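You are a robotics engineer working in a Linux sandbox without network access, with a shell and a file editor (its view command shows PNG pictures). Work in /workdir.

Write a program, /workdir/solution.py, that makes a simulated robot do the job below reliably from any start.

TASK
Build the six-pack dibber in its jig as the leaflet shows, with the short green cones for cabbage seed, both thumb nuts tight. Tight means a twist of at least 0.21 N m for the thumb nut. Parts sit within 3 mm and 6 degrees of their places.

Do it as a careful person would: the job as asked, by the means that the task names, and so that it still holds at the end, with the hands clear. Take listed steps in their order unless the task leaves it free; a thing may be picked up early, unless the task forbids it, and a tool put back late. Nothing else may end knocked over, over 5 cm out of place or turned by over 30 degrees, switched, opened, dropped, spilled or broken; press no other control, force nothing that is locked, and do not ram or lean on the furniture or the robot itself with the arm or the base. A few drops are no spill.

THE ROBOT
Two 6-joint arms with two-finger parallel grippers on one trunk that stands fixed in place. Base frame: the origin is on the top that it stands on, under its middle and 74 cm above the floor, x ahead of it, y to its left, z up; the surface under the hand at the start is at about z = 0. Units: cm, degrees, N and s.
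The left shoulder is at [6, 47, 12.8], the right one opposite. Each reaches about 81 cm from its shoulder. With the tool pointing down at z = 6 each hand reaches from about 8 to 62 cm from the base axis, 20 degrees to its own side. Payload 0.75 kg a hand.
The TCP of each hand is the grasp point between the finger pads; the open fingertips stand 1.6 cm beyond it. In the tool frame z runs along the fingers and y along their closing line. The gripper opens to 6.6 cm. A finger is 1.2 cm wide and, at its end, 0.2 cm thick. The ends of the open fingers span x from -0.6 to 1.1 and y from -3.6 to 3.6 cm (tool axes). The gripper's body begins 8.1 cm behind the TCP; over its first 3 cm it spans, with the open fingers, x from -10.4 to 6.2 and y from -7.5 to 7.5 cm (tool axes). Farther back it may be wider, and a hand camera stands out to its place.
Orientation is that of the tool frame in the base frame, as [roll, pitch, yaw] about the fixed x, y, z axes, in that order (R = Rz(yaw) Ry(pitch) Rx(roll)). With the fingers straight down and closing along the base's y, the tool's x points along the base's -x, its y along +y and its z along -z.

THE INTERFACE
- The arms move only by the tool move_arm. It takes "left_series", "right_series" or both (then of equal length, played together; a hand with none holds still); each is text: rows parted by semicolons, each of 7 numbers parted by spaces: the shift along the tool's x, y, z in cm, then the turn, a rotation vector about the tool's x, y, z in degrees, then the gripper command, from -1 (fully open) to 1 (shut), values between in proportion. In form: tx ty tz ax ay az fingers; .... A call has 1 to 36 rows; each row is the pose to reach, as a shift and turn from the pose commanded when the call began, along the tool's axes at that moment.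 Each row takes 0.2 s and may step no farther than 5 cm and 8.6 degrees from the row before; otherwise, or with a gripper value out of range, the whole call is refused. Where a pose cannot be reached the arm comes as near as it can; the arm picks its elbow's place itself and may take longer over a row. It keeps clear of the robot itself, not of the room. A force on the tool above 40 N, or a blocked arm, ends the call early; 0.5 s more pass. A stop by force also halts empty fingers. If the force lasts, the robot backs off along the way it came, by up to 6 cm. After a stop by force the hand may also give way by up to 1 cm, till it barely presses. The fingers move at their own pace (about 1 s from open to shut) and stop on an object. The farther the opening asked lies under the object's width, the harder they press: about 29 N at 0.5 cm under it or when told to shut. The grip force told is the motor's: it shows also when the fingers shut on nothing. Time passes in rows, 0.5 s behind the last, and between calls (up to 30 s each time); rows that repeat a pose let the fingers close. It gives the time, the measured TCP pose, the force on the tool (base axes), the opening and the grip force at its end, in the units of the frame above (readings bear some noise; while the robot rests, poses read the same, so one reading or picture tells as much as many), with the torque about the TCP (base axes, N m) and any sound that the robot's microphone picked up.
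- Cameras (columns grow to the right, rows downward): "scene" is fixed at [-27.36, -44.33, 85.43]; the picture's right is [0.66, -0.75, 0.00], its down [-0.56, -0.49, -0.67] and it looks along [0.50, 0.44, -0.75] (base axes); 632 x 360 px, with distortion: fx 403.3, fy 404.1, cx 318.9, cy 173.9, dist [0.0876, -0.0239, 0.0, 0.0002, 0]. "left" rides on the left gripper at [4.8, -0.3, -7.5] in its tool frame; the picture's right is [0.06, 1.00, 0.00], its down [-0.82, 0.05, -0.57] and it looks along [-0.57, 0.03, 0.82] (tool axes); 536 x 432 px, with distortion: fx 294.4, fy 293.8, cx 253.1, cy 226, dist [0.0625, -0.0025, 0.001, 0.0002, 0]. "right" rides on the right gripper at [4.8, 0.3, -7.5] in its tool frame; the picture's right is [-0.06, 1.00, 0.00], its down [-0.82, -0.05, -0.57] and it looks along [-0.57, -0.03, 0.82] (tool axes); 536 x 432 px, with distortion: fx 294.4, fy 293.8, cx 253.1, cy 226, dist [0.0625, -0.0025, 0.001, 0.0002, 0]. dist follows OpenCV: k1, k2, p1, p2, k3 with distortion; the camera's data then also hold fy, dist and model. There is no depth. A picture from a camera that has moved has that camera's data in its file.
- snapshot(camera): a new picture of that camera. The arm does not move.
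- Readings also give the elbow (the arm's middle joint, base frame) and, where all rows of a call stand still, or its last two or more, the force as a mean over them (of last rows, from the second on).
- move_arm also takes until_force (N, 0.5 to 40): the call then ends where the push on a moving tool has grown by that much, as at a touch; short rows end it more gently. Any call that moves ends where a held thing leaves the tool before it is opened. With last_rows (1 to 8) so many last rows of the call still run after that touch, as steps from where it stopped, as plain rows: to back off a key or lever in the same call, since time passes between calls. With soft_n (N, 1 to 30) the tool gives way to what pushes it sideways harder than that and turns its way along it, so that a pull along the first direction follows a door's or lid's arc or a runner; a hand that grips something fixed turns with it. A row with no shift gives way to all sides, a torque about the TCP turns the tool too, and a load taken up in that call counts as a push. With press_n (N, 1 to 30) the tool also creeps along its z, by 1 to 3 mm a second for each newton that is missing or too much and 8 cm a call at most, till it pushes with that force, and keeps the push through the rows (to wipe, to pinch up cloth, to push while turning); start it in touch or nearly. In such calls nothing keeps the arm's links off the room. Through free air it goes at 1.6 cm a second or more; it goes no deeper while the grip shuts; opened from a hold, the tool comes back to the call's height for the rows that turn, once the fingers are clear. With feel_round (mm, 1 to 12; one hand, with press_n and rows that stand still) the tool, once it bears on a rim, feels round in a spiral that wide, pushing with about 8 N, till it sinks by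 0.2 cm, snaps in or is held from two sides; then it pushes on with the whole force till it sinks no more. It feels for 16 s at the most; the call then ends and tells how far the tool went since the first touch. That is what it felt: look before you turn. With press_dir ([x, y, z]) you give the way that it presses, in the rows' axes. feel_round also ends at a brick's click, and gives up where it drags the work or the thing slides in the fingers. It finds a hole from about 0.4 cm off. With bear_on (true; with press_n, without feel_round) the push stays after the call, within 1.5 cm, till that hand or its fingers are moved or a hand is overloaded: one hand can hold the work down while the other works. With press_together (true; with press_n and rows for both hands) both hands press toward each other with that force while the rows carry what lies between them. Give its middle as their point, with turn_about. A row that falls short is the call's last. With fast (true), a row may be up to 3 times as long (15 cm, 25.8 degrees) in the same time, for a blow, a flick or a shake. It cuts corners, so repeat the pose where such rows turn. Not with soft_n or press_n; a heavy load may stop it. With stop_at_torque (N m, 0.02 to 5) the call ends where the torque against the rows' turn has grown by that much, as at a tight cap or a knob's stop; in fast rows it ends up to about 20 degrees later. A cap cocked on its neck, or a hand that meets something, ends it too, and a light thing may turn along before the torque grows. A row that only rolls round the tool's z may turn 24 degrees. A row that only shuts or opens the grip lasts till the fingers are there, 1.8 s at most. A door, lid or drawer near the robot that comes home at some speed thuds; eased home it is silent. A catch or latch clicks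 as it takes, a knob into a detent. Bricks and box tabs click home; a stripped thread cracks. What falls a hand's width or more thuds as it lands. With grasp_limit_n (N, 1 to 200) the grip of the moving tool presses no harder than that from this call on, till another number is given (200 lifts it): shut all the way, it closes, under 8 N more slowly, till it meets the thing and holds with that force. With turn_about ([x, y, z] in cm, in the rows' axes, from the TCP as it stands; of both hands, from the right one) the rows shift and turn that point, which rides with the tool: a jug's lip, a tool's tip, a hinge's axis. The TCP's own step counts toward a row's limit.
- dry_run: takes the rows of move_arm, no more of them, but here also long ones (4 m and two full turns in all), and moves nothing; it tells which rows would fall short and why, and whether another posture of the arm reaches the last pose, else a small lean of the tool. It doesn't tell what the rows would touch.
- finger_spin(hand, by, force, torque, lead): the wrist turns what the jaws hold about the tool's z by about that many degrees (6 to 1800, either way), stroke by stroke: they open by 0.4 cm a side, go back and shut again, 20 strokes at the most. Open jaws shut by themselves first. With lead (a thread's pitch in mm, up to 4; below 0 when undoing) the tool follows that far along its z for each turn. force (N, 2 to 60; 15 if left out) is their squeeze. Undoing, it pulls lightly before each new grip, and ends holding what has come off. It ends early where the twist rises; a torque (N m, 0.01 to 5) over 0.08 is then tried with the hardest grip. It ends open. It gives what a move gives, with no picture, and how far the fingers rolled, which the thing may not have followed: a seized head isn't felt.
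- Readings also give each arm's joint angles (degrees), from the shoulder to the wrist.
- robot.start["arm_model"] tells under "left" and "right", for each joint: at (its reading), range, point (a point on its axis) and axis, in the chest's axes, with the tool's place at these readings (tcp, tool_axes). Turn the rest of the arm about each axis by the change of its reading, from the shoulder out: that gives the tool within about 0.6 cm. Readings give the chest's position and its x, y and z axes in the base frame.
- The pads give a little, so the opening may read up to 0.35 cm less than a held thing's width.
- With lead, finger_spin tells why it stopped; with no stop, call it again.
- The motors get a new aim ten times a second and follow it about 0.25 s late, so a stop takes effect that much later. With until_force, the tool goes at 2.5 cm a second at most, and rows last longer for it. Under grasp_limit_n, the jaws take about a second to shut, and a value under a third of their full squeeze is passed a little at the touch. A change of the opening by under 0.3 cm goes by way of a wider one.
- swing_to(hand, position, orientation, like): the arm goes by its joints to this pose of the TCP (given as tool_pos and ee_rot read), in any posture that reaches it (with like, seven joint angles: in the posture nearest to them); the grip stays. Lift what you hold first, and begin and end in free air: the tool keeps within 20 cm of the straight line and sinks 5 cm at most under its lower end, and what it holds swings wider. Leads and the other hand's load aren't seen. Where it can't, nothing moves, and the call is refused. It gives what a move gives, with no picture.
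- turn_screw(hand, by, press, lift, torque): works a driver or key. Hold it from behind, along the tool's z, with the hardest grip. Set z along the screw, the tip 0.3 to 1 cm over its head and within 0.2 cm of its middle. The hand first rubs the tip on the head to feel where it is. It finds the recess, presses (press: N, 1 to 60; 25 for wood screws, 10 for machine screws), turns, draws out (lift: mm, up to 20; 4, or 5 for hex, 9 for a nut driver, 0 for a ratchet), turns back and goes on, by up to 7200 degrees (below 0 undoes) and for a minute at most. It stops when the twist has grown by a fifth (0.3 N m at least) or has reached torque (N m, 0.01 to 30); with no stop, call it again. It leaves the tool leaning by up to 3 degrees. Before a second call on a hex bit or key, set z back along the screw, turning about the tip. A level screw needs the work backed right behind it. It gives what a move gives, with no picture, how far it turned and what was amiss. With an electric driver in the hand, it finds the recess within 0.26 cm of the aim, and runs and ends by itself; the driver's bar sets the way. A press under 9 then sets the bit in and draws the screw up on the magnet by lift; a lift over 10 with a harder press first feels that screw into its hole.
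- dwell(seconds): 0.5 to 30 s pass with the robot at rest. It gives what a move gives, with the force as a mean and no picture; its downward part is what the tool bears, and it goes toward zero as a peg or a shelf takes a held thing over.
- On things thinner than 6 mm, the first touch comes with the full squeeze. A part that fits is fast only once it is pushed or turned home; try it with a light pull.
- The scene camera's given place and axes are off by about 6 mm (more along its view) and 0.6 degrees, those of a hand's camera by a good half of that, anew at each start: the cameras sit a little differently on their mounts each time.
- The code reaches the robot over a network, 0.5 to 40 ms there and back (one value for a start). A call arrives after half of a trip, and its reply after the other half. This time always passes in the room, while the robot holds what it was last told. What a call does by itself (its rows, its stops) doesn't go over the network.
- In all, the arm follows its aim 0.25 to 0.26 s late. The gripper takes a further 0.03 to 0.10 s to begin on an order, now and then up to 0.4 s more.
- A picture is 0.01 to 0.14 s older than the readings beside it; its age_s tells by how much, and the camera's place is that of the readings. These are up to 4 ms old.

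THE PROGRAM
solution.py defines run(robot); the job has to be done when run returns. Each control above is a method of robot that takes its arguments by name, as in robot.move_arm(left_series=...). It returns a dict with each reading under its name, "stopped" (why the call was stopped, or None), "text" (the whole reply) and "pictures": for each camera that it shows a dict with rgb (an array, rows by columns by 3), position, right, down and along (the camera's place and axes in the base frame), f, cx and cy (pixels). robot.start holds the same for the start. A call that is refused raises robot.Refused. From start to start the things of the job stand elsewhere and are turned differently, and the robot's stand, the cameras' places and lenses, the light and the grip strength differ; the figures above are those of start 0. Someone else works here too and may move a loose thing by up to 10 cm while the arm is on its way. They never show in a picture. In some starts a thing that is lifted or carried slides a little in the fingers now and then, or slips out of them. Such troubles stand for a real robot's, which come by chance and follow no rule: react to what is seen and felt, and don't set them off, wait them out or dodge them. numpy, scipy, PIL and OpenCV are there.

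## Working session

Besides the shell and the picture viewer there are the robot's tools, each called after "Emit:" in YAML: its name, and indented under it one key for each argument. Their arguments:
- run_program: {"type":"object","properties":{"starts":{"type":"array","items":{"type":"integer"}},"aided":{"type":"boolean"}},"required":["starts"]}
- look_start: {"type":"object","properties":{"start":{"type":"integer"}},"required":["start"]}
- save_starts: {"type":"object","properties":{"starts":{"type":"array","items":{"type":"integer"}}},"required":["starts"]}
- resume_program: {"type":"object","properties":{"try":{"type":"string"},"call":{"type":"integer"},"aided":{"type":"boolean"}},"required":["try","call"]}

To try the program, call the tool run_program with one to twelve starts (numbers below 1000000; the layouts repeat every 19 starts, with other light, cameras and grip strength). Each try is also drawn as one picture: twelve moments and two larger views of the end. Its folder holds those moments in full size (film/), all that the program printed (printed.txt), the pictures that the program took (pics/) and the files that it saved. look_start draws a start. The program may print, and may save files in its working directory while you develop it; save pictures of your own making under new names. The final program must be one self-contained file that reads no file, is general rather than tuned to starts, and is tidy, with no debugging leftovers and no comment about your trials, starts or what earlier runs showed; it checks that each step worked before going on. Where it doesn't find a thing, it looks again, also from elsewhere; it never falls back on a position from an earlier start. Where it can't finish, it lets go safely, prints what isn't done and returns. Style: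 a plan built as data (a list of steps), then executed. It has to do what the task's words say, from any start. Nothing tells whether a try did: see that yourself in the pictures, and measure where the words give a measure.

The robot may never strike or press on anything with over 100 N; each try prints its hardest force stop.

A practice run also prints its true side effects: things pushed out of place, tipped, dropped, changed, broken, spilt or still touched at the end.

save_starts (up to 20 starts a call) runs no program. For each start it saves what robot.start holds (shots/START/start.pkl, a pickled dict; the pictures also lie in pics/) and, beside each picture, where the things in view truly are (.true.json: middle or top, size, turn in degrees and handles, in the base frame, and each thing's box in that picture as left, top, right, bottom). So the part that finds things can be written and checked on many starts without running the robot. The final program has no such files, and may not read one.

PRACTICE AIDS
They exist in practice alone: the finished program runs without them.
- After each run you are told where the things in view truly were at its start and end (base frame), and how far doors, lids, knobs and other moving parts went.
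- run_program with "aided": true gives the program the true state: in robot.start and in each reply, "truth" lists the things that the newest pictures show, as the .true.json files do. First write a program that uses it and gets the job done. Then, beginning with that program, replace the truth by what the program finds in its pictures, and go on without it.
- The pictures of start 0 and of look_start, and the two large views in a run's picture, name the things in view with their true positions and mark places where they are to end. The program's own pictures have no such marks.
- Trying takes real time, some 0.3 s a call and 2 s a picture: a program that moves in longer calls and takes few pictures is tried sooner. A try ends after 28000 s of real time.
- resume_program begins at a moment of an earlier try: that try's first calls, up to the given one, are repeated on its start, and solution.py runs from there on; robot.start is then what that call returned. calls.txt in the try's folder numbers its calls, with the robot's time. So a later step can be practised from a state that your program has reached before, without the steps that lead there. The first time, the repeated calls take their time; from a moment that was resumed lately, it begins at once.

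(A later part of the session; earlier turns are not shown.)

```bash
cd /workdir && cat src/20_view.py src/40_things.py
```

```text
# ---------------------------------------------------------------- seeing

Contour = namedtuple("Contour", "role points shade")
Contour.__doc__ = "The outline of a convex 'body', or of a 'face' or 'hole' on top; the thing has more of the shade."
Trace = namedtuple("Trace", "view points lines owners sought")
Trace.__doc__ = "Points of a thing, the lines in a view on which they were seen, their contours, and the number sought of each."


def camera_pose(picture):
    u, _, v = np.linalg.svd(np.c_[picture["right"], picture["down"], picture["along"]])
    return frame(picture["position"], u @ v)


def ramp(values, zero, one):
    return np.clip((values - zero) / (one - zero), 0, 1)


SHADES = {
    "light": lambda green, blue, level: 2.5 * level,
    "dark": lambda green, blue, level: 2 * ramp(green + blue, 0.03, 0.2) - level,
    "white": lambda green, blue, level: 3 * (level + blue),
    "paper": lambda green, blue, level: ramp(level, 0.05, 0.2) * ramp(blue, -0.15, -0.08),
    "green": lambda green, blue, level: ramp(green, 0.2, 0.42) * ramp(blue, 0.05, -0.12),
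    "blue": lambda green, blue, level: ramp(blue, 0.15, 0.33) * ramp(green, 0.1, 0.25),
    "brown": lambda green, blue, level: ramp(green, -0.06, -0.14) * ramp(level, 0.05, -0.1) * ramp(green, -0.5, -0.4),
    "wood": lambda green, blue, level: ramp(blue, -0.08, -0.2) * ramp(green, 0.05, -0.05),
    "black": lambda green, blue, level: ramp(level, -0.35, -0.65) * ramp(green + blue, 0.06, 0.18) * ramp(green, 0.4, 0.28),
    "grey": lambda green, blue, level: ramp(green + blue, 0.06, 0.16) * ramp(level, -0.25, 0.05) * ramp(green, 0.3, 0.2),
}


class View:
    """An undistorted picture of a hand camera. Its pose follows the arm's calibration."""

    def __init__(self, arm, picture):
        self.arm = arm
        self.reading = arm.nominal.joints(camera_pose(picture) @ inverse(arm.nominal_mount))
        self.lens = np.array([[picture["f"], 0, picture["cx"]], [0, picture["fy"], picture["cy"]], [0, 0, 1]])
        self.size = np.array(picture["rgb"].shape[1::-1])
        source = cv2.initUndistortRectifyMap(self.lens, np.array(picture["dist"], float), None, self.lens,
                                             tuple(self.size), cv2.CV_32FC1)
        self.rgb = cv2.remap(picture["rgb"], *source, cv2.INTER_CUBIC)
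        self.clear = ((np.dstack(source) > 2) & (np.dstack(source) < self.size - 3)).all(-1).astype(np.uint8)
        rim = 0.4 if arm.mount is arm.nominal_mount else 0.15
        for sign in (-1, 1):
            finger = [(x, sign * (arm.opening / 2 + y), z) for z in (-5.2, -2.3, 0, FINGERTIP + rim)
                      for back, front, gap, thickness in [finger_section(z)]
                      for x in (back - rim, front + rim) for y in (gap - rim, gap + thickness + rim)]
            cv2.fillConvexPoly(self.clear, cv2.convexHull(self.pixels(finger, arm.mount).astype(np.int32)), 0)

    @property
    def camera(self):
        return self.arm.chain.pose(self.reading + self.arm.offsets) @ self.arm.mount

    def pixels(self, points, camera):
        seen = apply(inverse(camera), points) @ self.lens.T
        return np.where(seen[..., 2:] > 0.5, seen[..., :2] / np.maximum(seen[..., 2:], 0.5), -1e4)

    def shows(self, points, camera, solids=()):
        """Whether the points are in the picture, behind neither a finger nor one of the solids."""
        column, row = np.clip(self.pixels(points, camera).round().astype(int), 0, self.size - 1).T
        shown = self.clear[row, column] > 0
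        if solids and shown.any():
            inside = points[shown]
            shown[shown] = ~np.any([solid.hides(camera[:3, 3], inside) for solid in solids], 0)
        return shown

    def colours(self, pixels):
        """The colours at a two-dimensional array of pixels."""
        return cv2.remap(self.rgb, pixels.astype(np.float32), None, cv2.INTER_CUBIC).astype(np.float32)

    def shade(self, name, colours):
        """How much the colours have of a shade, judged against the bench's colour."""
        red, green, blue = np.moveaxis(np.log((np.maximum(colours, 0) + 4) / (self.arm.bench_colour + 4)), -1, 0)
        return SHADES[name](green - red, blue - green, (red + green + blue) / 3)

    def trace(self, contours, pose, reach, solids=(), camera=None):
        """Seeks the edges of a thing within so many pixels of where they would be at the pose."""
        camera = self.camera if camera is None else camera
        steps = np.arange(-reach - 2, reach + 2.01, 0.5)
        points, lines, owners, sought = [np.zeros((0, 3))], [np.zeros((0, 3))], [], np.zeros(len(contours))
        for index, contour, local, normals in self.outlines(contours, inverse(pose) @ camera):
            shown = self.shows(apply(pose, local), camera, solids)
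            if not shown.any():
                continue
            local, normals = local[shown], normals[shown] * (-1 if contour.role == "hole" else 1)
            pixels = self.pixels(apply(pose, local), camera)
            colours = gaussian_filter1d(self.colours(pixels[:, None] + steps[:, None] * normals[:, None]), 1, axis=1)
            shade = self.shade(contour.shade, colours)
            slope = length(colours[:, 5:-3] - colours[:, 3:-5]) / self.arm.bench_colour.mean()
            score = slope * np.clip(2 * (shade[:, :-8] - shade[:, 8:]), 0, 1) / (1 + (steps[4:-4] / reach) ** 2)
            best = score[:, 1:-1].argmax(1) + 1
            before, peak, after = (slope[np.arange(len(best)), best + k] for k in (-1, 0, 1))
            fine = np.clip(0.5 * (before - after) / np.minimum(before - 2 * peak + after, -1e-6), -1.5, 1.5)
            found = score[np.arange(len(best)), best] > 0.02
            offsets = np.sum(pixels * normals, -1) + steps[best + 4] + 0.5 * fine
            points.append(local[found])
            lines.append(np.c_[normals, -offsets][found] @ self.lens)
            owners += [index] * found.sum()
            sought[index] = len(local)
        return Trace(self, np.concatenate(points), np.concatenate(lines), np.array(owners, int), sought)

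    def outlines(self, contours, camera):
        """Each contour that faces the camera, points along it, and the outward directions there in the picture."""
        outlines = []
        for index, contour in enumerate(contours):
            pixels = self.pixels(contour.points, camera)
            turned_away = contour.role != "body" and unit(camera[:3, 3] - contour.points.mean(0))[2] < 0.25
            if turned_away or (pixels == -1e4).any():
                continue
            hull = cv2.convexHull(pixels.astype(np.float32), returnPoints=False)[:, 0]
            points, sides = contour.points[hull], pixels[np.roll(hull, -1)] - pixels[hull]
            ends = np.r_[0, np.cumsum(length(sides))]
            count = int(np.clip(ends[-1] / 3, 12, 250))
            side, part = np.divmod(np.interp((np.arange(count) + 0.5) * ends[-1] / count, ends, np.arange(len(ends))), 1)
            side = side.astype(int)
            along = points[side] + part[:, None] * (np.roll(points, -1, 0) - points)[side]
            outlines.append((index, contour, along, self.pixels(along, camera), unit(sides[side, ::-1] * (1, -1))))
        for index, contour, along, pixels, normals in outlines:
            free = np.ones(len(along), bool)
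            for _, other, _, rim, outward in outlines:
                if other is not contour and other.role == contour.role == "body":
                    free &= (pixels @ outward.T - np.sum(rim * outward, -1)).max(1) > 0.5
            yield index, contour, along[free], normals[free]


def misses(trace, pose, camera):
    """By how many pixels the traced points lie beside their lines."""
    seen = apply(inverse(camera) @ pose, trace.points)
    return np.sum(seen * trace.lines, -1) / seen[:, 2]


def solve(errors, start, traces, noise):
    """Robust Gauss-Newton; the unknowns are in units of their doubt, and one view counts as 25 edge points."""
    share = np.concatenate([np.full(len(t.points), min(1, 25 / max(len(t.points), 1))) for t in traces])
    x = np.array(start, float)
    for spread in (8 * noise, 4 * noise, 2 * noise, 1.5 * noise, 1.5 * noise):
        error = errors(x)
        slopes = np.array([errors(x + step) - error for step in 1e-4 * np.eye(len(x))]) / 1e-4
        weighted = slopes * share / (noise ** 2 * (1 + (error / spread) ** 2))
        x -= np.linalg.solve(weighted @ slopes.T + np.eye(len(x)), weighted @ error + x)
    return x


def fit(views, contours, guess, doubt, solids=(), reaches=(7, 4, 2, 2)):
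    """Moves a thing onto its edges. Returns its pose, the share of its outline that fits, and the traces."""
    cameras, x, pose = [view.camera for view in views], np.zeros(6), guess

    def errors(y):
        moved = guess @ from_row(y * doubt)
        return np.concatenate([misses(trace, moved, camera) for trace, camera in zip(traces, cameras)])

    for reach in reaches:
        traces = [view.trace(contours, pose, reach, solids, camera) for view, camera in zip(views, cameras)]
        x = solve(errors, x, traces, 0.2 * reach)
        pose = guess @ from_row(x * doubt)
    fitting = counted = 0
    for trace, camera in zip(traces, cameras):
        close = abs(misses(trace, pose, camera)) < np.maximum(1, 20 / length(apply(pose, trace.points) - camera[:3, 3]))
        weights = 40 / np.maximum(trace.sought, 40)
        fitting, counted = fitting + weights[trace.owners[close]].sum(), counted + weights @ trace.sought
    return pose, fitting / max(counted, 20), traces


class Chart:
    """A level grid over the bench on which views are merged and searched."""

    def __init__(self, low, high, cell=0.25):
        self.cell = cell
        self.grid = np.stack(np.meshgrid(*(np.arange(a, b, cell) for a, b in zip(low, high)), indexing="ij"), -1)

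    def merge(self, views, shade, z, solids=()):
        """The mean of a shade over the views at a height, and how well each cell is seen."""
        points = np.dstack([self.grid, np.full(self.grid.shape[:2], z)])
        total, weights = np.zeros(points.shape[:2]), np.zeros(points.shape[:2])
        for view in views:
            camera = view.camera
            shown = view.shows(points.reshape(-1, 3), camera, solids).reshape(weights.shape)
            distance = length(points[shown] - camera[:3, 3])
            weight = ((camera[2, 3] - z) / distance) ** 3 * np.minimum(35 / distance, 1.3) ** 2
            total[shown] += weight * view.shade(shade, view.colours(view.pixels(points, camera))[shown])
            weights[shown] += weight
        return total / np.maximum(weights, 0.05), weights

    def match(self, image, pattern, radius, yaws):
        """Per cell the best answer to a pattern (a weight for each x and y of a thing), and its yaw."""
        steps = self.cell * np.arange(-round(radius / self.cell), round(radius / self.cell) + 1)
        offsets = np.stack(np.meshgrid(steps, steps, indexing="ij"), -1)
        answers = []
        for yaw in yaws:
            kernel = pattern(*np.moveaxis(offsets @ turn(2, yaw)[:2, :2], -1, 0)).astype(float)
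            kernel /= np.where(kernel > 0, kernel[kernel > 0].sum(), max(-kernel[kernel < 0].sum(), 1))
            answers.append(cv2.filter2D(image, cv2.CV_32F, kernel, borderType=cv2.BORDER_CONSTANT))
        return np.max(answers, 0), np.asarray(yaws)[np.argmax(answers, 0)]

    def peaks(self, score, yaw, least, apart, most):
        """The best cells as (score, x, y, yaw)."""
        score, found = score.copy(), []
        while len(found) < most and score.max() > least:
            cell = np.unravel_index(score.argmax(), score.shape)
            found.append((score[cell], *self.grid[cell], yaw[cell]))
            score[length(self.grid - self.grid[cell]) < apart] = -1
        return found


# ---------------------------------------------------------------- the jig and what stands about

PLATE_TOP, STUD_TOP = 5.7, 14.8
HOLES = [(x, y) for y in (-2.05, 2.05) for x in (0, -4.1, 4.1)]
STUDS = [(-7.4, 0), (7.4, 0)]
PLATE_CONTOURS = [Contour("face", corners(9, 4.25, PLATE_TOP), "white")] + [
    Contour("hole", ring(0.745, PLATE_TOP, hole), "white") for hole in HOLES]
LEAFLET_FACE = frame(rot=turn(0, 63))
LEAFLET_CONTOURS = [Contour("body", apply(LEAFLET_FACE, corners(21, 14.85, 0) + (0, 14.85, 0)), "paper")]
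BLOCK_TOP = 6.2
BLOCK_HOLES = [(x, y) for x in (-6.9, -2.3, 2.3, 6.9) for y in (-2.3, 2.3)]
BLOCK_CONTOURS = [Contour("body", corners(9.5, 5, 0, BLOCK_TOP), "wood")] + [
    Contour("hole", ring(0.75, BLOCK_TOP, hole), "light") for hole in BLOCK_HOLES]
ROBOT_SOLIDS = [cylinder(frame(), 5, 4), cylinder(frame(), 4, 10), cylinder(frame((0, 0, 8), turn(1, -14.6)), 2.6, 55)] + [
    solid for foot in (frame((6, -47, 0)), frame((6, 47, 0)))
    for solid in (cylinder(foot, 10.5, 0.5), cylinder(foot, 6.5, 14), Solid(foot @ frame((-10, 0, 0)), 9, 6.5, 6))]
KEPT_FREE = [cylinder(frame(), 5.2, 12)] + [cylinder(frame((6, y, 0)), 11.2, 8.7) for y in (-47, 47)]
UNSEEN_SOLIDS = [Solid(frame((30, 0, 0)), 60, 60, 13), Solid(frame((60, 0, 0)), 24, 38, 26)]


def stud_solids(jig):
    return [cylinder(jig @ frame((*stud, PLATE_TOP)), 0.4, STUD_TOP - PLATE_TOP) for stud in STUDS]


def jig_solids(jig):
    return [Solid(jig, 13.5, 6.5, 1), Solid(jig @ frame((0, 0, 4.5)), 9, 4.25, 1.2), *stud_solids(jig),
            *(Solid(jig @ frame((x, 0, 0)), 2, 5.4, 5.5) for x in (-8.3, 8.3))]


def leaflet_solids(leaflet):
    return [Solid(leaflet @ LEAFLET_FACE @ frame((0, 14.85, -8)), 21.3, 15.2, 8.2)]


def on_bench(x, y, yaw):
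    return frame((x, y, 0), turn(2, yaw))


def box_pattern(half_x, half_y, border):
    """Counts a rectangle for and a border around it against."""
    return lambda x, y: 2 * ((abs(x) < half_x) & (abs(y) < half_y)) - (
        (abs(x) < half_x + border) & (abs(y) < half_y + border))


def plate_pattern(x, y):
    to_hole = np.min([np.hypot(x - hole[0], y - hole[1]) for hole in HOLES], 0)
    return box_pattern(8.5, 4, 0)(x, y) * (to_hole > 1.1) - (to_hole < 0.6)


def leaflet_pattern(x, y):
    """The lower margin of the sheet, seen from the bench in front of it."""
    return 2 * ((abs(x) < 21) & (y > 0) & (y < 2.5)) - ((abs(x) < 25) & (abs(y) < 2.5))


def find_plate(view, like=None):
    """The jig's pose as one view has it, and its trace; None if the plate does not show."""
    chart = Chart((0, -32), (62, 32))
    score, yaw = chart.match(chart.merge([view], "paper", PLATE_TOP)[0], plate_pattern, 10, np.arange(0, 180, 6))
    for _, x, y, yaw in chart.peaks(score, yaw, 0.45, 3, 3):
        guess = on_bench(x, y, yaw)
        if like is not None and guess[:3, 0] @ like[:3, 0] < 0:
            guess = on_bench(x, y, yaw + 180)
        pose, share, (trace,) = fit([view], PLATE_CONTOURS, guess, np.repeat((3, 6), 3), reaches=(7, 5, 3, 2, 2))
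        if share > 0.7 and trace.sought.sum() > 150:
            return pose, trace
    return None


def calibrate(arms, traces, jig):
    """Fits each arm's joint offsets, shoulder and camera mount, and the jig's pose, to all the traces of the plate."""
    doubt = np.r_[5, 5, 8, np.tile(np.repeat((3, 0.4, 0, 0.35, 0.4), (6, 5, 1, 3, 3)), 2)]
    traces = [trace for arm in arms for trace in traces if trace.view.arm is arm]
    readings = [np.array([t.view.reading for t in traces if t.view.arm is arm]).reshape(-1, 6) for arm in arms]
    owner = np.repeat(np.arange(len(traces)), [len(trace.points) for trace in traces])
    points = np.concatenate([np.c_[trace.points, np.ones(len(trace.points))] for trace in traces])
    lines = np.concatenate([trace.lines for trace in traces])

    def errors(x):
        values = x * doubt
        cameras = np.concatenate([
            Chain(arm.nominal.side, own[6:12]).pose(reading + own[:6]) @ arm.nominal_mount @ from_row(own[12:])
            for arm, reading, own in zip(arms, readings, values[3:].reshape(2, -1))])
        seen = np.einsum("nij,nj->ni", (inverse(cameras) @ jig @ on_bench(*values[:3]))[owner, :3], points)
        return np.sum(seen * lines, -1) / seen[:, 2]

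    x = np.zeros(len(doubt))
    for noise in (6, 0.6):
        x = solve(errors, x, traces, noise)
    for arm, own in zip(arms, (x * doubt)[3:].reshape(2, -1)):
        arm.offsets, arm.chain = own[:6], Chain(arm.nominal.side, own[6:12])
        arm.mount = arm.nominal_mount @ from_row(own[12:])
    return jig @ on_bench(*(x * doubt)[:3]), np.median(abs(errors(x)))


def find_leaflet(views, solids):
    chart = Chart((5, -60), (100, 60), 0.5)
    score, yaw = chart.match(chart.merge(views, "paper", 0.5, solids)[0], leaflet_pattern, 26, np.arange(-150, -29, 3))
    for _, x, y, yaw in chart.peaks(score, yaw, 0.3, 5, 1):
        return fit(views, LEAFLET_CONTOURS, on_bench(x, y, yaw), (2, 2, 0, 0, 0, 3), solids, (12, 7, 4))[0]
    return None


def find_block(views, solids, jig, known=None):
    """The pose of the block with the long cones. It takes good views to overrule a known pose."""
    if known is not None and fit(views, BLOCK_CONTOURS, known, (0.1, 0.1, 0, 0, 0, 1), solids)[1] > 0.3:
        return known
    chart = Chart((-15, -60), (75, 60), 0.5)
    wood = chart.merge(views, "wood", BLOCK_TOP, solids)[0]
    score, yaw = chart.match(wood, box_pattern(9.5, 5, 2), 14, np.arange(0, 180, 4))
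    score[length(chart.grid - jig[:2, 3]) < 12] = 0
    for _, x, y, yaw in chart.peaks(score, yaw, 0.3, 5, 12):
        pose, share, _ = fit(views, BLOCK_CONTOURS, on_bench(x, y, yaw), (1, 1, 0, 0, 0, 4), solids)
        if share > (0.35 if known is None else 0.6):
            return pose
    return known
```

```bash
cd /workdir && cat src/45_parts.py src/50_routes.py src/55_grasps.py
```

```text
# ---------------------------------------------------------------- the parts

Grip = namedtuple("Grip", "tool width tilt cost seats")
Grip.__doc__ = "The tool's pose in the part's frame, and whether the part can be fitted from there."
Sign = namedtuple("Sign", "z pattern yaws least postures")
Sign.__doc__ = "How a part shows on a chart at a height, the least answer that counts, and its poses about that spot."


def grips(spots, width, overshoot, tilts, seats, easy_tilt=30):
    """Grips with the fingertips so far beyond a spot, tilted about their closing line but reaching no lower."""
    holds = []
    for spot in spots:
        for tilt in tilts:
            rise = max(0, 0.55 * abs(np.sin(np.radians(tilt))) - overshoot * (1 - np.cos(np.radians(tilt))))
            tool = frame(spot + rise * UP, turn(1, tilt) @ POINTING_DOWN) @ frame((-0.3, 0, overshoot - FINGERTIP))
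            holds.append(Grip(tool, width, tilt, (tilt / easy_tilt) ** 2 + (spot[0] / 2.2) ** 2, abs(tilt) <= seats))
    return holds


def disc_pattern(hole, radius, border):
    return lambda x, y: 2 * ((np.hypot(x, y) < radius) & (np.hypot(x, y) >= hole)) - (np.hypot(x, y) < radius + border)


class Kind:
    """A kind of part. Its pieces are (half x, half y, bottom, top); round kinds turn freely about their z."""

    def __init__(self, name, count, shade, is_round, pieces, contours, signs, holds, rests=(frame(),)):
        self.name, self.count, self.shade, self.is_round = name, count, shade, is_round
        self.pieces, self.contours, self.signs, self.grips, self.rests = pieces, contours, signs, holds, rests
        self.height = max(piece[3] for piece in pieces)
        self.turns = frame(rot=turn(2, np.arange(0, 360, 15 if is_round else 180)))
        self.skin = np.concatenate([ring(x, z, count=8) if is_round else corners(x, y, z)
                                    for x, y, *ends in pieces for z in ends])

    def spheres(self):
        """Rows of x, y, z and radius that about cover the part."""
        x, y = np.max(self.pieces, 0)[:2]
        radius = y if self.is_round else self.height / 2 + 0.2
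        spots = [np.linspace(-max(half - radius, 0), max(half - radius, 0), int(np.ceil(half / radius - 1e-6)))
                 for half in (x, y, self.height / 2)]
        return np.array([(a, b, c + self.height / 2, radius) for a in spots[0] for b in spots[1] for c in spots[2]])

    def middle(self, pose):
        return apply(pose, (0, 0, self.height / 2))

    def tilted(self, pose, degrees):
        middle = frame((0, 0, self.height / 2))
        return pose @ middle @ frame(rot=turn(1, degrees)) @ inverse(middle)

    def fit(self, views, guess, doubt, solids=(), reaches=(7, 4, 2, 2)):
        """Fits the part, turning it about its middle. Returns its pose and the share of its outline that fits."""
        middle = frame((0, 0, self.height / 2))
        contours = [contour._replace(points=contour.points - middle[:3, 3]) for contour in self.contours]
        doubt = np.multiply(doubt, (1, 1, 1, 1, 1, not self.is_round))
        pose, share, _ = fit(views, contours, guess @ middle, doubt, solids, reaches)
        return pose @ inverse(middle), share

    def locate(self, views, guess, shift, solids):
        """Fits a part that is at rest; one that stands on the bench comes out upright, one sunk into things fits ill."""
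        pose, share = self.fit(views, guess, (shift, shift, shift, 6, 6, 4), solids) if lean(guess) > 0 else (guess, 0)
        if lean(pose) < 14 and abs(self.middle(pose)[2] - self.height / 2) < 0.6:
            guess = on_bench(*apply(pose, (0, 0, 0.8 * self.height))[:2], heading(pose[:3, 0]))
        if lean(guess) == 0:
            pose, share = self.fit(views, guess, (shift, shift, 0.04, 0, 0, 3), solids)
        skin = apply(pose, self.skin)
        sunk = min([skin[:, 2].min()] + [solid.distance(skin).min() for solid in solids]) < -0.6
        return levelled(pose) if self.is_round and lean(pose) > 0 else pose, 0 if sunk else share


def levelled(pose):
    """The same pose of a round thing, turned about its axis till its y is level."""
    return frame(pose[:3, 3], turn(2, heading(pose[:3, 2])) @ turn(1, lean(pose)))


def bar(name, shade, half_width, height, overshoot):
    rounded = np.concatenate([corners(9 - inset, half_width - inset, z, height - z) for inset, z in ((0.1, 0), (0.03, 0.03), (0, 0.1))])
    contours = [Contour("body", rounded, shade)] + [Contour("hole", ring(0.5, height, stud), "light") for stud in STUDS]
    sign = Sign(height, box_pattern(9, half_width, 1), np.arange(0, 180, 4), 0.3, frame([(0, 0, -height)]))
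    spots = [(x, 0, height / 2) for x in (0, -2, 2, -4, 4)]
    return Kind(name, 1, shade, False, [(9, half_width, 0, height)], contours, [sign],
                grips(spots, 2 * half_width, overshoot, np.arange(-45, 46, 5), 35), [on_bench(0, 0, yaw) for yaw in (0, 90)])


FALLEN_CONE = np.array([frame(rot=turn(2, yaw) @ turn(1, tilt)) @ frame((0, 0, -z)) for z in (3.5, 2.7)
                        for tilt in (0, 20, 38, 51, 64, 76, 90, 110, 180) for yaw in range(0, 360, 15)])
CONE = Kind("short cone", 6, "green", True, [(1.05, 1.05, 3, 4), (0.7, 0.7, 1.5, 3), (0.3, 0.3, 0.4, 1.5)],
            [Contour("body", np.r_[ring(1.05, 3), ring(1.05, 4)], "green"),
             Contour("body", np.r_[ring(0.7, 3), ring(0.7, 1.7), ring(0.08, 0)], "green")],
            [Sign(z, disc_pattern(0, 1.0, 0), [0], 0.55, FALLEN_CONE) for z in (3.5, 2.3, 1.1, 6.6)],
            grips([(0, 0, 3.5)], 2.1, 0.6, np.arange(-75, 76, 5), 75)
            + [grip._replace(cost=grip.cost + 2) for grip in grips([(0, 0, 3.5)], 2.1, 0.27, np.arange(-105, 106, 15), 75)]
            + grips([(0, 0, 1.9)], 1.4, 0.18, (-120, -105, -90, -75, 75, 90, 105, 120), 0),
            [on_bench(0, 0, yaw) @ frame((-2.5, 0, 0.22), turn(1, 76)) for yaw in range(0, 360, 45)])
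KEEPER = bar("keeper plate", "blue", 2.8, 1.2, 0.35)
HANDLE = bar("handle", "brown", 1.2, 2.0, 0.6)
SPACER = Kind("spacer", 2, "grey", True, [(1, 1, 0, 4)],
              [Contour("face", ring(1, 4), "light"), Contour("hole", ring(0.48, 4), "light")],
              [Sign(4, disc_pattern(0.45, 1, 0.5), [0], 0.3, frame([(0, 0, -4)]))],
              grips([(0, 0, 3)], 2.0, 0.9, np.arange(-60, 61, 5), 50))
NUT = Kind("thumb nut", 2, "black", True, [(1.6, 1.6, 0, 1.8)],
           [Contour("body", np.r_[ring(1.56, 0.65), ring(1.53, 1.75)], "dark"), Contour("hole", ring(0.39, 1.8), "light")],
           [Sign(1.3, disc_pattern(0, 1.5, 1.2), [0], 0.3, frame([(0, 0, -1.3)]))],
           grips([(0, 0, 1.2)], 3.2, 0.55, (-45, -35, -27, -20, -13, 0, 13, 20, 27, 35, 45), 20, 10))
KINDS = [CONE, KEEPER, SPACER, HANDLE, NUT]
SLIDING = [KEEPER, SPACER, HANDLE]


class Part:
    def __init__(self, kind, pose):
        self.kind, self.pose, self.seat = kind, pose, None

    @property
    def middle(self):
        return self.kind.middle(self.pose)

    def solids(self, alike=False):
        return [Solid(self.pose @ frame((0, 0, bottom)), x, y, top - bottom, x * self.kind.is_round, alike)
                for x, y, bottom, top in self.kind.pieces]

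    def distance(self, point):
        return min(solid.distance(point) for solid in self.solids())


def fill(views, kind, poses, solids):
    """How much of the part's shade the views show where it would be at each pose."""
    points = apply(poses, (kind.skin - (0, 0, kind.height / 2)) * 0.85 + (0, 0, kind.height / 2))
    total = weights = 0
    for view in views:
        camera = view.camera
        shown = view.shows(points.reshape(-1, 3), camera, solids).reshape(points.shape[:2])
        total = total + shown * view.shade(kind.shade, view.colours(view.pixels(points, camera)))
        weights = weights + shown
    return (total / np.maximum(weights, 1)).mean(-1) - np.maximum(-points[..., 2].min(-1), 0)


def likeliest(views, kind, guesses, solids):
    """The few poses near the guesses that fill the part's shade best, by ever finer random search."""
    rng, middle = np.random.default_rng(0), frame((0, 0, kind.height / 2))
    for spread in (1.0, 0.7, 0.35):
        nudges = from_row(spread * rng.normal(0, (0.5, 0.5, 0.5, 10, 10, 0), (700, 6)))
        tries = guesses[np.arange(len(nudges)) % len(guesses)] @ middle @ nudges @ inverse(middle)
        guesses = tries[np.argsort(-fill(views, kind, tries, solids))[:int(20 * spread)]]
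    return guesses[:3]


def showing(views, spot, solids):
    """The nearest views that show a spot."""
    return sorted((view for view in views if view.shows(spot[None], view.camera, solids)[0]),
                  key=lambda view: length(view.camera[:3, 3] - spot))[:8]


def seek(views, kind, chart, solids, known):
    """The parts of a kind that the views show on a chart, other than the known parts; the surest first."""
    peaks, found = [], []
    for sign in kind.signs:
        image = chart.merge(views, kind.shade, sign.z, solids)[0]
        score, yaw = chart.match(image, sign.pattern, 3 if kind.is_round else 11, sign.yaws)
        peaks += [(*peak, sign) for peak in chart.peaks(score, yaw, sign.least, 1.8, kind.count + 3)]
    for score, x, y, yaw, sign in sorted(peaks, key=lambda peak: -peak[0]):
        spot, sure = np.array([x, y, sign.z]), known + [part for _, share, part in found if share > 0.7]
        about = [solid for solid in solids if solid.distance(spot) < 25]
        if any(part.distance(spot) < 1 for part in sure) or any(solid.distance(spot) < 0 for solid in about):
            continue
        near = showing(views, spot, about)
        if len(near) < 2:
            continue
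        guesses = frame(spot, turn(2, yaw)) @ sign.postures
        fits = [kind.locate(near, guesses[0], 0.5, about)]
        if fits[0][1] < 0.7 and len(guesses) > 1:
            fits += [kind.locate(near, guess, 0.4, about) for guess in likeliest(near, kind, guesses, about)]
        pose, share = max(fits, key=lambda result: result[1])
        DEBUG and print(kind.name, round(score, 2), spot, len(near), round(share, 2), kind.middle(pose), lean(pose).round())
        if share > 0.45:
            found.append((share + score / 2 + 0.03 * len(near) + 0.25 * (lean(pose) == 0), share, Part(kind, pose)))
    parts = []
    for _, _, part in sorted(found, key=lambda entry: -entry[0]):
        if all(other.distance(part.middle) > 0.6 for other in known + parts):
            parts.append(part)
    return parts


# ---------------------------------------------------------------- routes and viewpoints

TRAVEL_ROOM = 3.0


def room(chain, joints, spheres, solids):
    """The distance of each sphere of an arm from the bench, the solids and, for the hand, the upper arm."""
    centres, radii = chain.spheres(joints, spheres)
    out, upper_arm = centres - chain.shoulder, unit(centres[..., -1:, :] - chain.shoulder)
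    own = length(out - np.clip(np.sum(out * upper_arm, -1), 0, UPPER_ARM)[..., None] * upper_arm) - 4
    own[..., len(spheres):] = np.inf
    return np.min([centres[..., 2], own] + [solid.distance(centres) for solid in solids], 0) - radii


def raised(joints, degrees):
    """The arm swung up at the shoulder, the hand kept about as it points."""
    return np.clip(joints + np.array([0, -1, 0, 0, 1, 0]) * degrees, np.minimum(JOINT_LOW, joints),
                   np.maximum(JOINT_HIGH, joints))


def climb(chain, joints, rise):
    """Waypoints straight up while the arm reaches, then up by the shoulder at about a degree for each cm."""
    steps = np.arange(1.0, rise + 0.5)
    upright = chain.joints(shifted(chain.pose(joints), steps[:, None] * UP))
    count = int(np.cumprod(within_limits(upright) & (abs(upright - joints).max(-1) < 60)).sum())
    waypoints = list(upright[:count][::-3][::-1])
    return waypoints + ([raised(([joints] + waypoints)[-1], rise - count)] if count < len(steps) else [])


def route(chain, start, goal, spheres, solids):
    """Joint waypoints that keep their distance, which may only be less close to both ends."""
    rng, rises = np.random.default_rng(0), (0, 4, 8, 13, 19, 26)
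    ups, downs = [climb(chain, start, rise) for rise in rises], [climb(chain, goal, rise)[::-1] for rise in rises]
    options = [ups[a] + downs[b] + [goal] for a, b in sorted(np.ndindex(len(rises), len(rises)), key=sum)]
    for a, b in rng.integers(0, 4, (60, 2)):
        detour = np.clip((start + goal) / 2 + rng.normal((0, -25, 20, 0, 0, 0), 20), JOINT_LOW, JOINT_HIGH)
        options.append(ups[a] + [detour] + downs[b] + [goal])
    best, best_spare = None, -np.inf
    for option in options:
        knots = [start] + option
        path = np.vstack([np.linspace(a, b, int(abs(b - a).max() / 2) + 2) for a, b in zip(knots, knots[1:])])
        free = room(chain, path, spheres, solids).min(-1)
        gone = np.r_[0, np.cumsum(length(np.diff(chain.pose(path)[:, :3, 3], axis=0)))]
        spare = (free - np.minimum(TRAVEL_ROOM, np.minimum(free[0] + np.maximum(gone - 5, 0) / 3,
                                                           free[-1] + np.maximum(gone[-1] - gone - 5, 0) / 3))).min()
        if spare > -0.15:
            return option
        if spare > best_spare and free.min() > min(1.0, free[0], free[-1]) - 0.3:
            best, best_spare = option, spare
    if best is None:
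        raise Setback("there is no clear way for the arm")
    return best


def viewpoints(arm, target, distances, solids, hiding, rng):
    """Joint angles from which the hand camera sees the target points."""
    tries = 4000
    towards = turn(2, rng.uniform(0, 360, tries)) @ turn(1, 180 - 42 * np.sqrt(rng.random(tries)))
    cameras = frame(target.mean(0) - rng.uniform(*distances, (tries, 1)) * towards[:, :, 2],
                    towards @ turn(2, rng.uniform(0, 360, tries)) @ turn(0, -18))
    joints = arm.chain.joints(cameras @ inverse(arm.mount))
    usable = within_limits(joints) & within_limits(joints + 6) & within_limits(joints - 6) & (abs(joints[:, 3]) < 65)
    joints, eyes = joints[usable], cameras[usable, :3, 3]
    usable = room(arm.chain, joints, hand_spheres(FINGER_OPEN), solids).min(-1) > TRAVEL_ROOM + 1
    for solid in hiding:
        usable &= np.array([solid.hides(eye, target).mean() < 0.3 for eye in eyes], bool)
    return joints[usable]


def unlikeness(joints, other):
    return length((joints - other) * (1, 1, 1, 1, 1, 0.4))


def most_unlike(joints, count):
    """So many of the sets of joint angles, as unlike each other as can be."""
    chosen = []
    while len(chosen) < min(count, len(joints)):
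        chosen.append(joints[np.min([unlikeness(joints, other) for other in chosen or [joints.mean(0)]], 0).argmax()])
    return sorted(chosen, key=lambda angles: angles[5])


# ---------------------------------------------------------------- choosing how to carry a part

LOOK_BACK, LIFT, PLAY, RELAY_COST = 7.0, 3.0, 1.0, 3.0
Goal = namedtuple("Goal", "pose hover drop seat")
Goal.__doc__ = "Where a part is to be; how high above that its way down begins and it is let go; its seat, if any."
Carry = namedtuple("Carry", "cost part arm grip take goal")
Carry.__doc__ = "The next move of a part: take is its present pose, turned about its axis to suit the grip."


def strain(arm, tools, spheres, solids):
    """The cost of taking the tool through poses (first axis): infinite if out of reach or in collision."""
    joints = arm.chain.joints(tools)
    usable = (within_limits(joints) & (joints[..., 2] - arm.offsets[2] > 25)).all(0) & (np.ptp(joints, axis=0) < 45).all(-1)
    cost = np.full(usable.shape, np.inf)
    if usable.any():
        joints, spot = joints[:, usable], tools[0][usable][0, :3, 3]
        solids = [solid for solid in solids if solid.distance(spot) < 16 + 4 * solid.half[2]]
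        need = np.r_[0.07 + 0.045 * (FINGERTIP - spheres[:, 2]), [2.0] * 8]
        spare = (room(arm.chain, joints, spheres, solids) / need).min((0, 2))
        elbow, roll, bend, spin = np.moveaxis(joints[..., 2:] - (max(arm.offsets[2], 0), 0, 0, 0), -1, 0)
        excess = np.stack([(48 - elbow) / 12, (39 - elbow) / 4, (elbow - 150) / 12, (abs(roll) - 50) / 30,
                           (bend - 110) / 12, (35 - bend) / 12, (abs(spin) - 60) / 130])
        crowding = 2 * np.maximum(3.5 / np.maximum(spare, 1) - 1, 0)
        cost[usable] = np.where(spare > 1, crowding + (np.maximum(excess, 0).max(1) ** 2).sum(0), np.inf)
    return cost


def grip_costs(arms, kind, pose, rises, backs, solids):
    """For each arm, turn of the part and grip: the cost of being there, so much higher and so much farther back."""
    tools = (pose @ kind.turns)[:, None] @ np.array([grip.tool for grip in kind.grips])
    tools = np.array([shifted(tools, rise * UP) for rise in rises] + [tools @ frame(-back * UP) for back in backs])
    widths, costs = np.array([grip.width for grip in kind.grips]), np.zeros((len(arms), *tools.shape[1:3]))
    for cost, arm in zip(costs, arms):
        for width in set(widths):
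            cost[:, widths == width] = strain(arm, tools[:, :, widths == width], hand_spheres(width + PLAY), solids)
    return costs


def lift_from(pose):
    """How far a part goes straight up when it is taken; one that may hang on the studs has to come off them."""
    return max(STUD_TOP + 0.6 - pose[2, 3], LIFT) if pose[2, 3] > PLATE_TOP + 1.5 else LIFT


def way_down(goal):
    return np.linspace(goal.drop, goal.hover, int((goal.hover - goal.drop) / 2.5) + 2)


def plan_carry(arms, parts, goals, solids, rests, dislike):
    """Shares out the goals among the parts and returns the best move to make now, if need be to one of the rests.

    solids(part) lists all that is in the way of that part; rests() lists free places on the bench;
    dislike is an added cost for each arm, turn of the part and grip.
    """
    kind = parts[0].kind
    own = np.array([grip.cost for grip in kind.grips])
    unfit = np.array([0 if grip.seats else np.inf for grip in kind.grips])

    def taking(pose, part):
        return grip_costs(arms, kind, pose, (0, lift_from(pose)), (LOOK_BACK / 3, LOOK_BACK), solids(part)) + own + dislike

    def putting(goal):
        costs = grip_costs(arms, kind, goal.pose, way_down(goal), (), solids(parts[0] if len(parts) == 1 else None))
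        return costs.min(1) + (0 if goal.seat is None else unfit)

    def table(takes, puts):
        return np.array([[(take.min(1) + put).min() for put in puts] for take in takes])

    takes, puts = [taking(part.pose, part) for part in parts], [putting(goal) for goal in goals]
    totals, stops = table(takes, puts)[:, None], list(goals)
    if totals[:, 0][linear_sum_assignment(np.minimum(totals[:, 0], 99))].max() > 2 * RELAY_COST:
        stops += rests()
        puts += [putting(rest) for rest in stops[len(goals):]]
        onward = table([taking(rest.pose, parts[0]) for rest in stops[len(goals):]], puts) + RELAY_COST
        if onward.size:
            direct, between = onward[:, :len(goals)], onward[:, len(goals):]
            remaining = np.minimum(direct, (between[:, :, None] + direct).min(1))
            totals = np.concatenate([totals, table(takes, puts[len(goals):])[:, :, None] + remaining], 1)
    p, g = min(zip(*linear_sum_assignment(np.minimum(totals.min(1), 99))), key=lambda pair: totals[pair[0], :, pair[1]].min())
    via = totals[p, :, g].argmin()
    stop = len(goals) + via - 1 if via else g
    costs = takes[p] + puts[stop][:, None]
    a, t, h = np.unravel_index(costs.argmin(), costs.shape)
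    return Carry(totals[p, via, g], parts[p], arms[a], kind.grips[h], parts[p].pose @ kind.turns[t], stops[stop])


def free_rests(kind, solids):
    """Places on the bench with room about them, where both hands can best reach."""
    spots = np.array([(x, y, 1) for x in range(14, 53, 2) for y in range(-30, 31, 2)], float)
    span = np.hypot(spots[:, 0] - 6, abs(spots[:, 1]) + 47)
    rests = []
    for rest in kind.rests:
        points = spots[:, None] + apply(rest, kind.spheres()[:, :3])
        free = np.min([solid.distance(points).min(1) for solid in solids], 0) - kind.spheres()[0, 3]
        merit = np.where(free > 1.5, np.minimum(free, 7) - 0.6 * np.maximum(span - 51, 0), -np.inf)
        for _ in range(2 if len(kind.rests) > 2 else 4):
            if np.isfinite(merit.max()):
                spot = spots[merit.argmax()]
                rests.append(Goal(shifted(rest, spot - UP), LIFT, 0.1, None))
                merit[length(spots - spot) < 12] = -np.inf
    return rests


def plan_nudge(arms, part, solids, rng):
    """A push with shut fingers that takes a part out into the open: the arm, the 'grip' it begins at, and the shift."""
    skin, spheres = apply(part.pose, part.kind.skin), hand_spheres(0)
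    least = min(0.1, *(solid.distance(skin).min() for solid in solids)) - 0.1
    pushes = []
    for way in turn(2, np.arange(0, 360, 15))[:, :, 0]:
        for shift in way * np.arange(1.0, 7)[:, None]:
            if min(solid.distance(skin + shift).min() for solid in solids) < least:
                break
            pushes.append((min(5, *(solid.distance(part.middle + shift + 2 * UP) for solid in solids))
                           + 0.1 * length(shift) + 0.7 * rng.random(), shift))
    swings, slants = turn(2, rng.uniform(0, 360, 300)), 35 * rng.random(300)
    attitudes = frame(rot=swings @ turn(1, slants) @ turn(2, rng.uniform(0, 360, 300)) @ POINTING_DOWN)
    for _, shift in sorted((push for push in pushes if length(push[1]) > 1.5), key=lambda push: -push[0])[:40]:
        start = part.middle + unit(shift) * (((skin - part.middle) @ unit(shift)).min() - 1)
        start[2] = (skin[:, 2].min() + part.middle[2]) / 2 + 0.1
        tools = shifted(attitudes, start) @ frame((-0.3, 0, -FINGERTIP))
        shift = shift + unit(shift)
        path = np.array([tools, shifted(tools, shift / 2), shifted(tools, shift), tools @ frame(-LOOK_BACK * UP)])
        hidden = np.maximum(-tools[:, :3, 0] @ unit(shift), 0)
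        costs = np.array([strain(arm, path, spheres, solids) + slants / 20 + 2 * hidden for arm in arms])
        a, t = np.unravel_index(costs.argmin(), costs.shape)
        if np.isfinite(costs[a, t]) and min(solid.distance(tools[t, :3, 3]) for solid in part.solids()) > 0.5:
            return arms[a], Grip(inverse(part.pose) @ tools[t], -PLAY, 0, 0, False), shift
    raise Setback(f"no hand gets at the {part.kind.name}")
```

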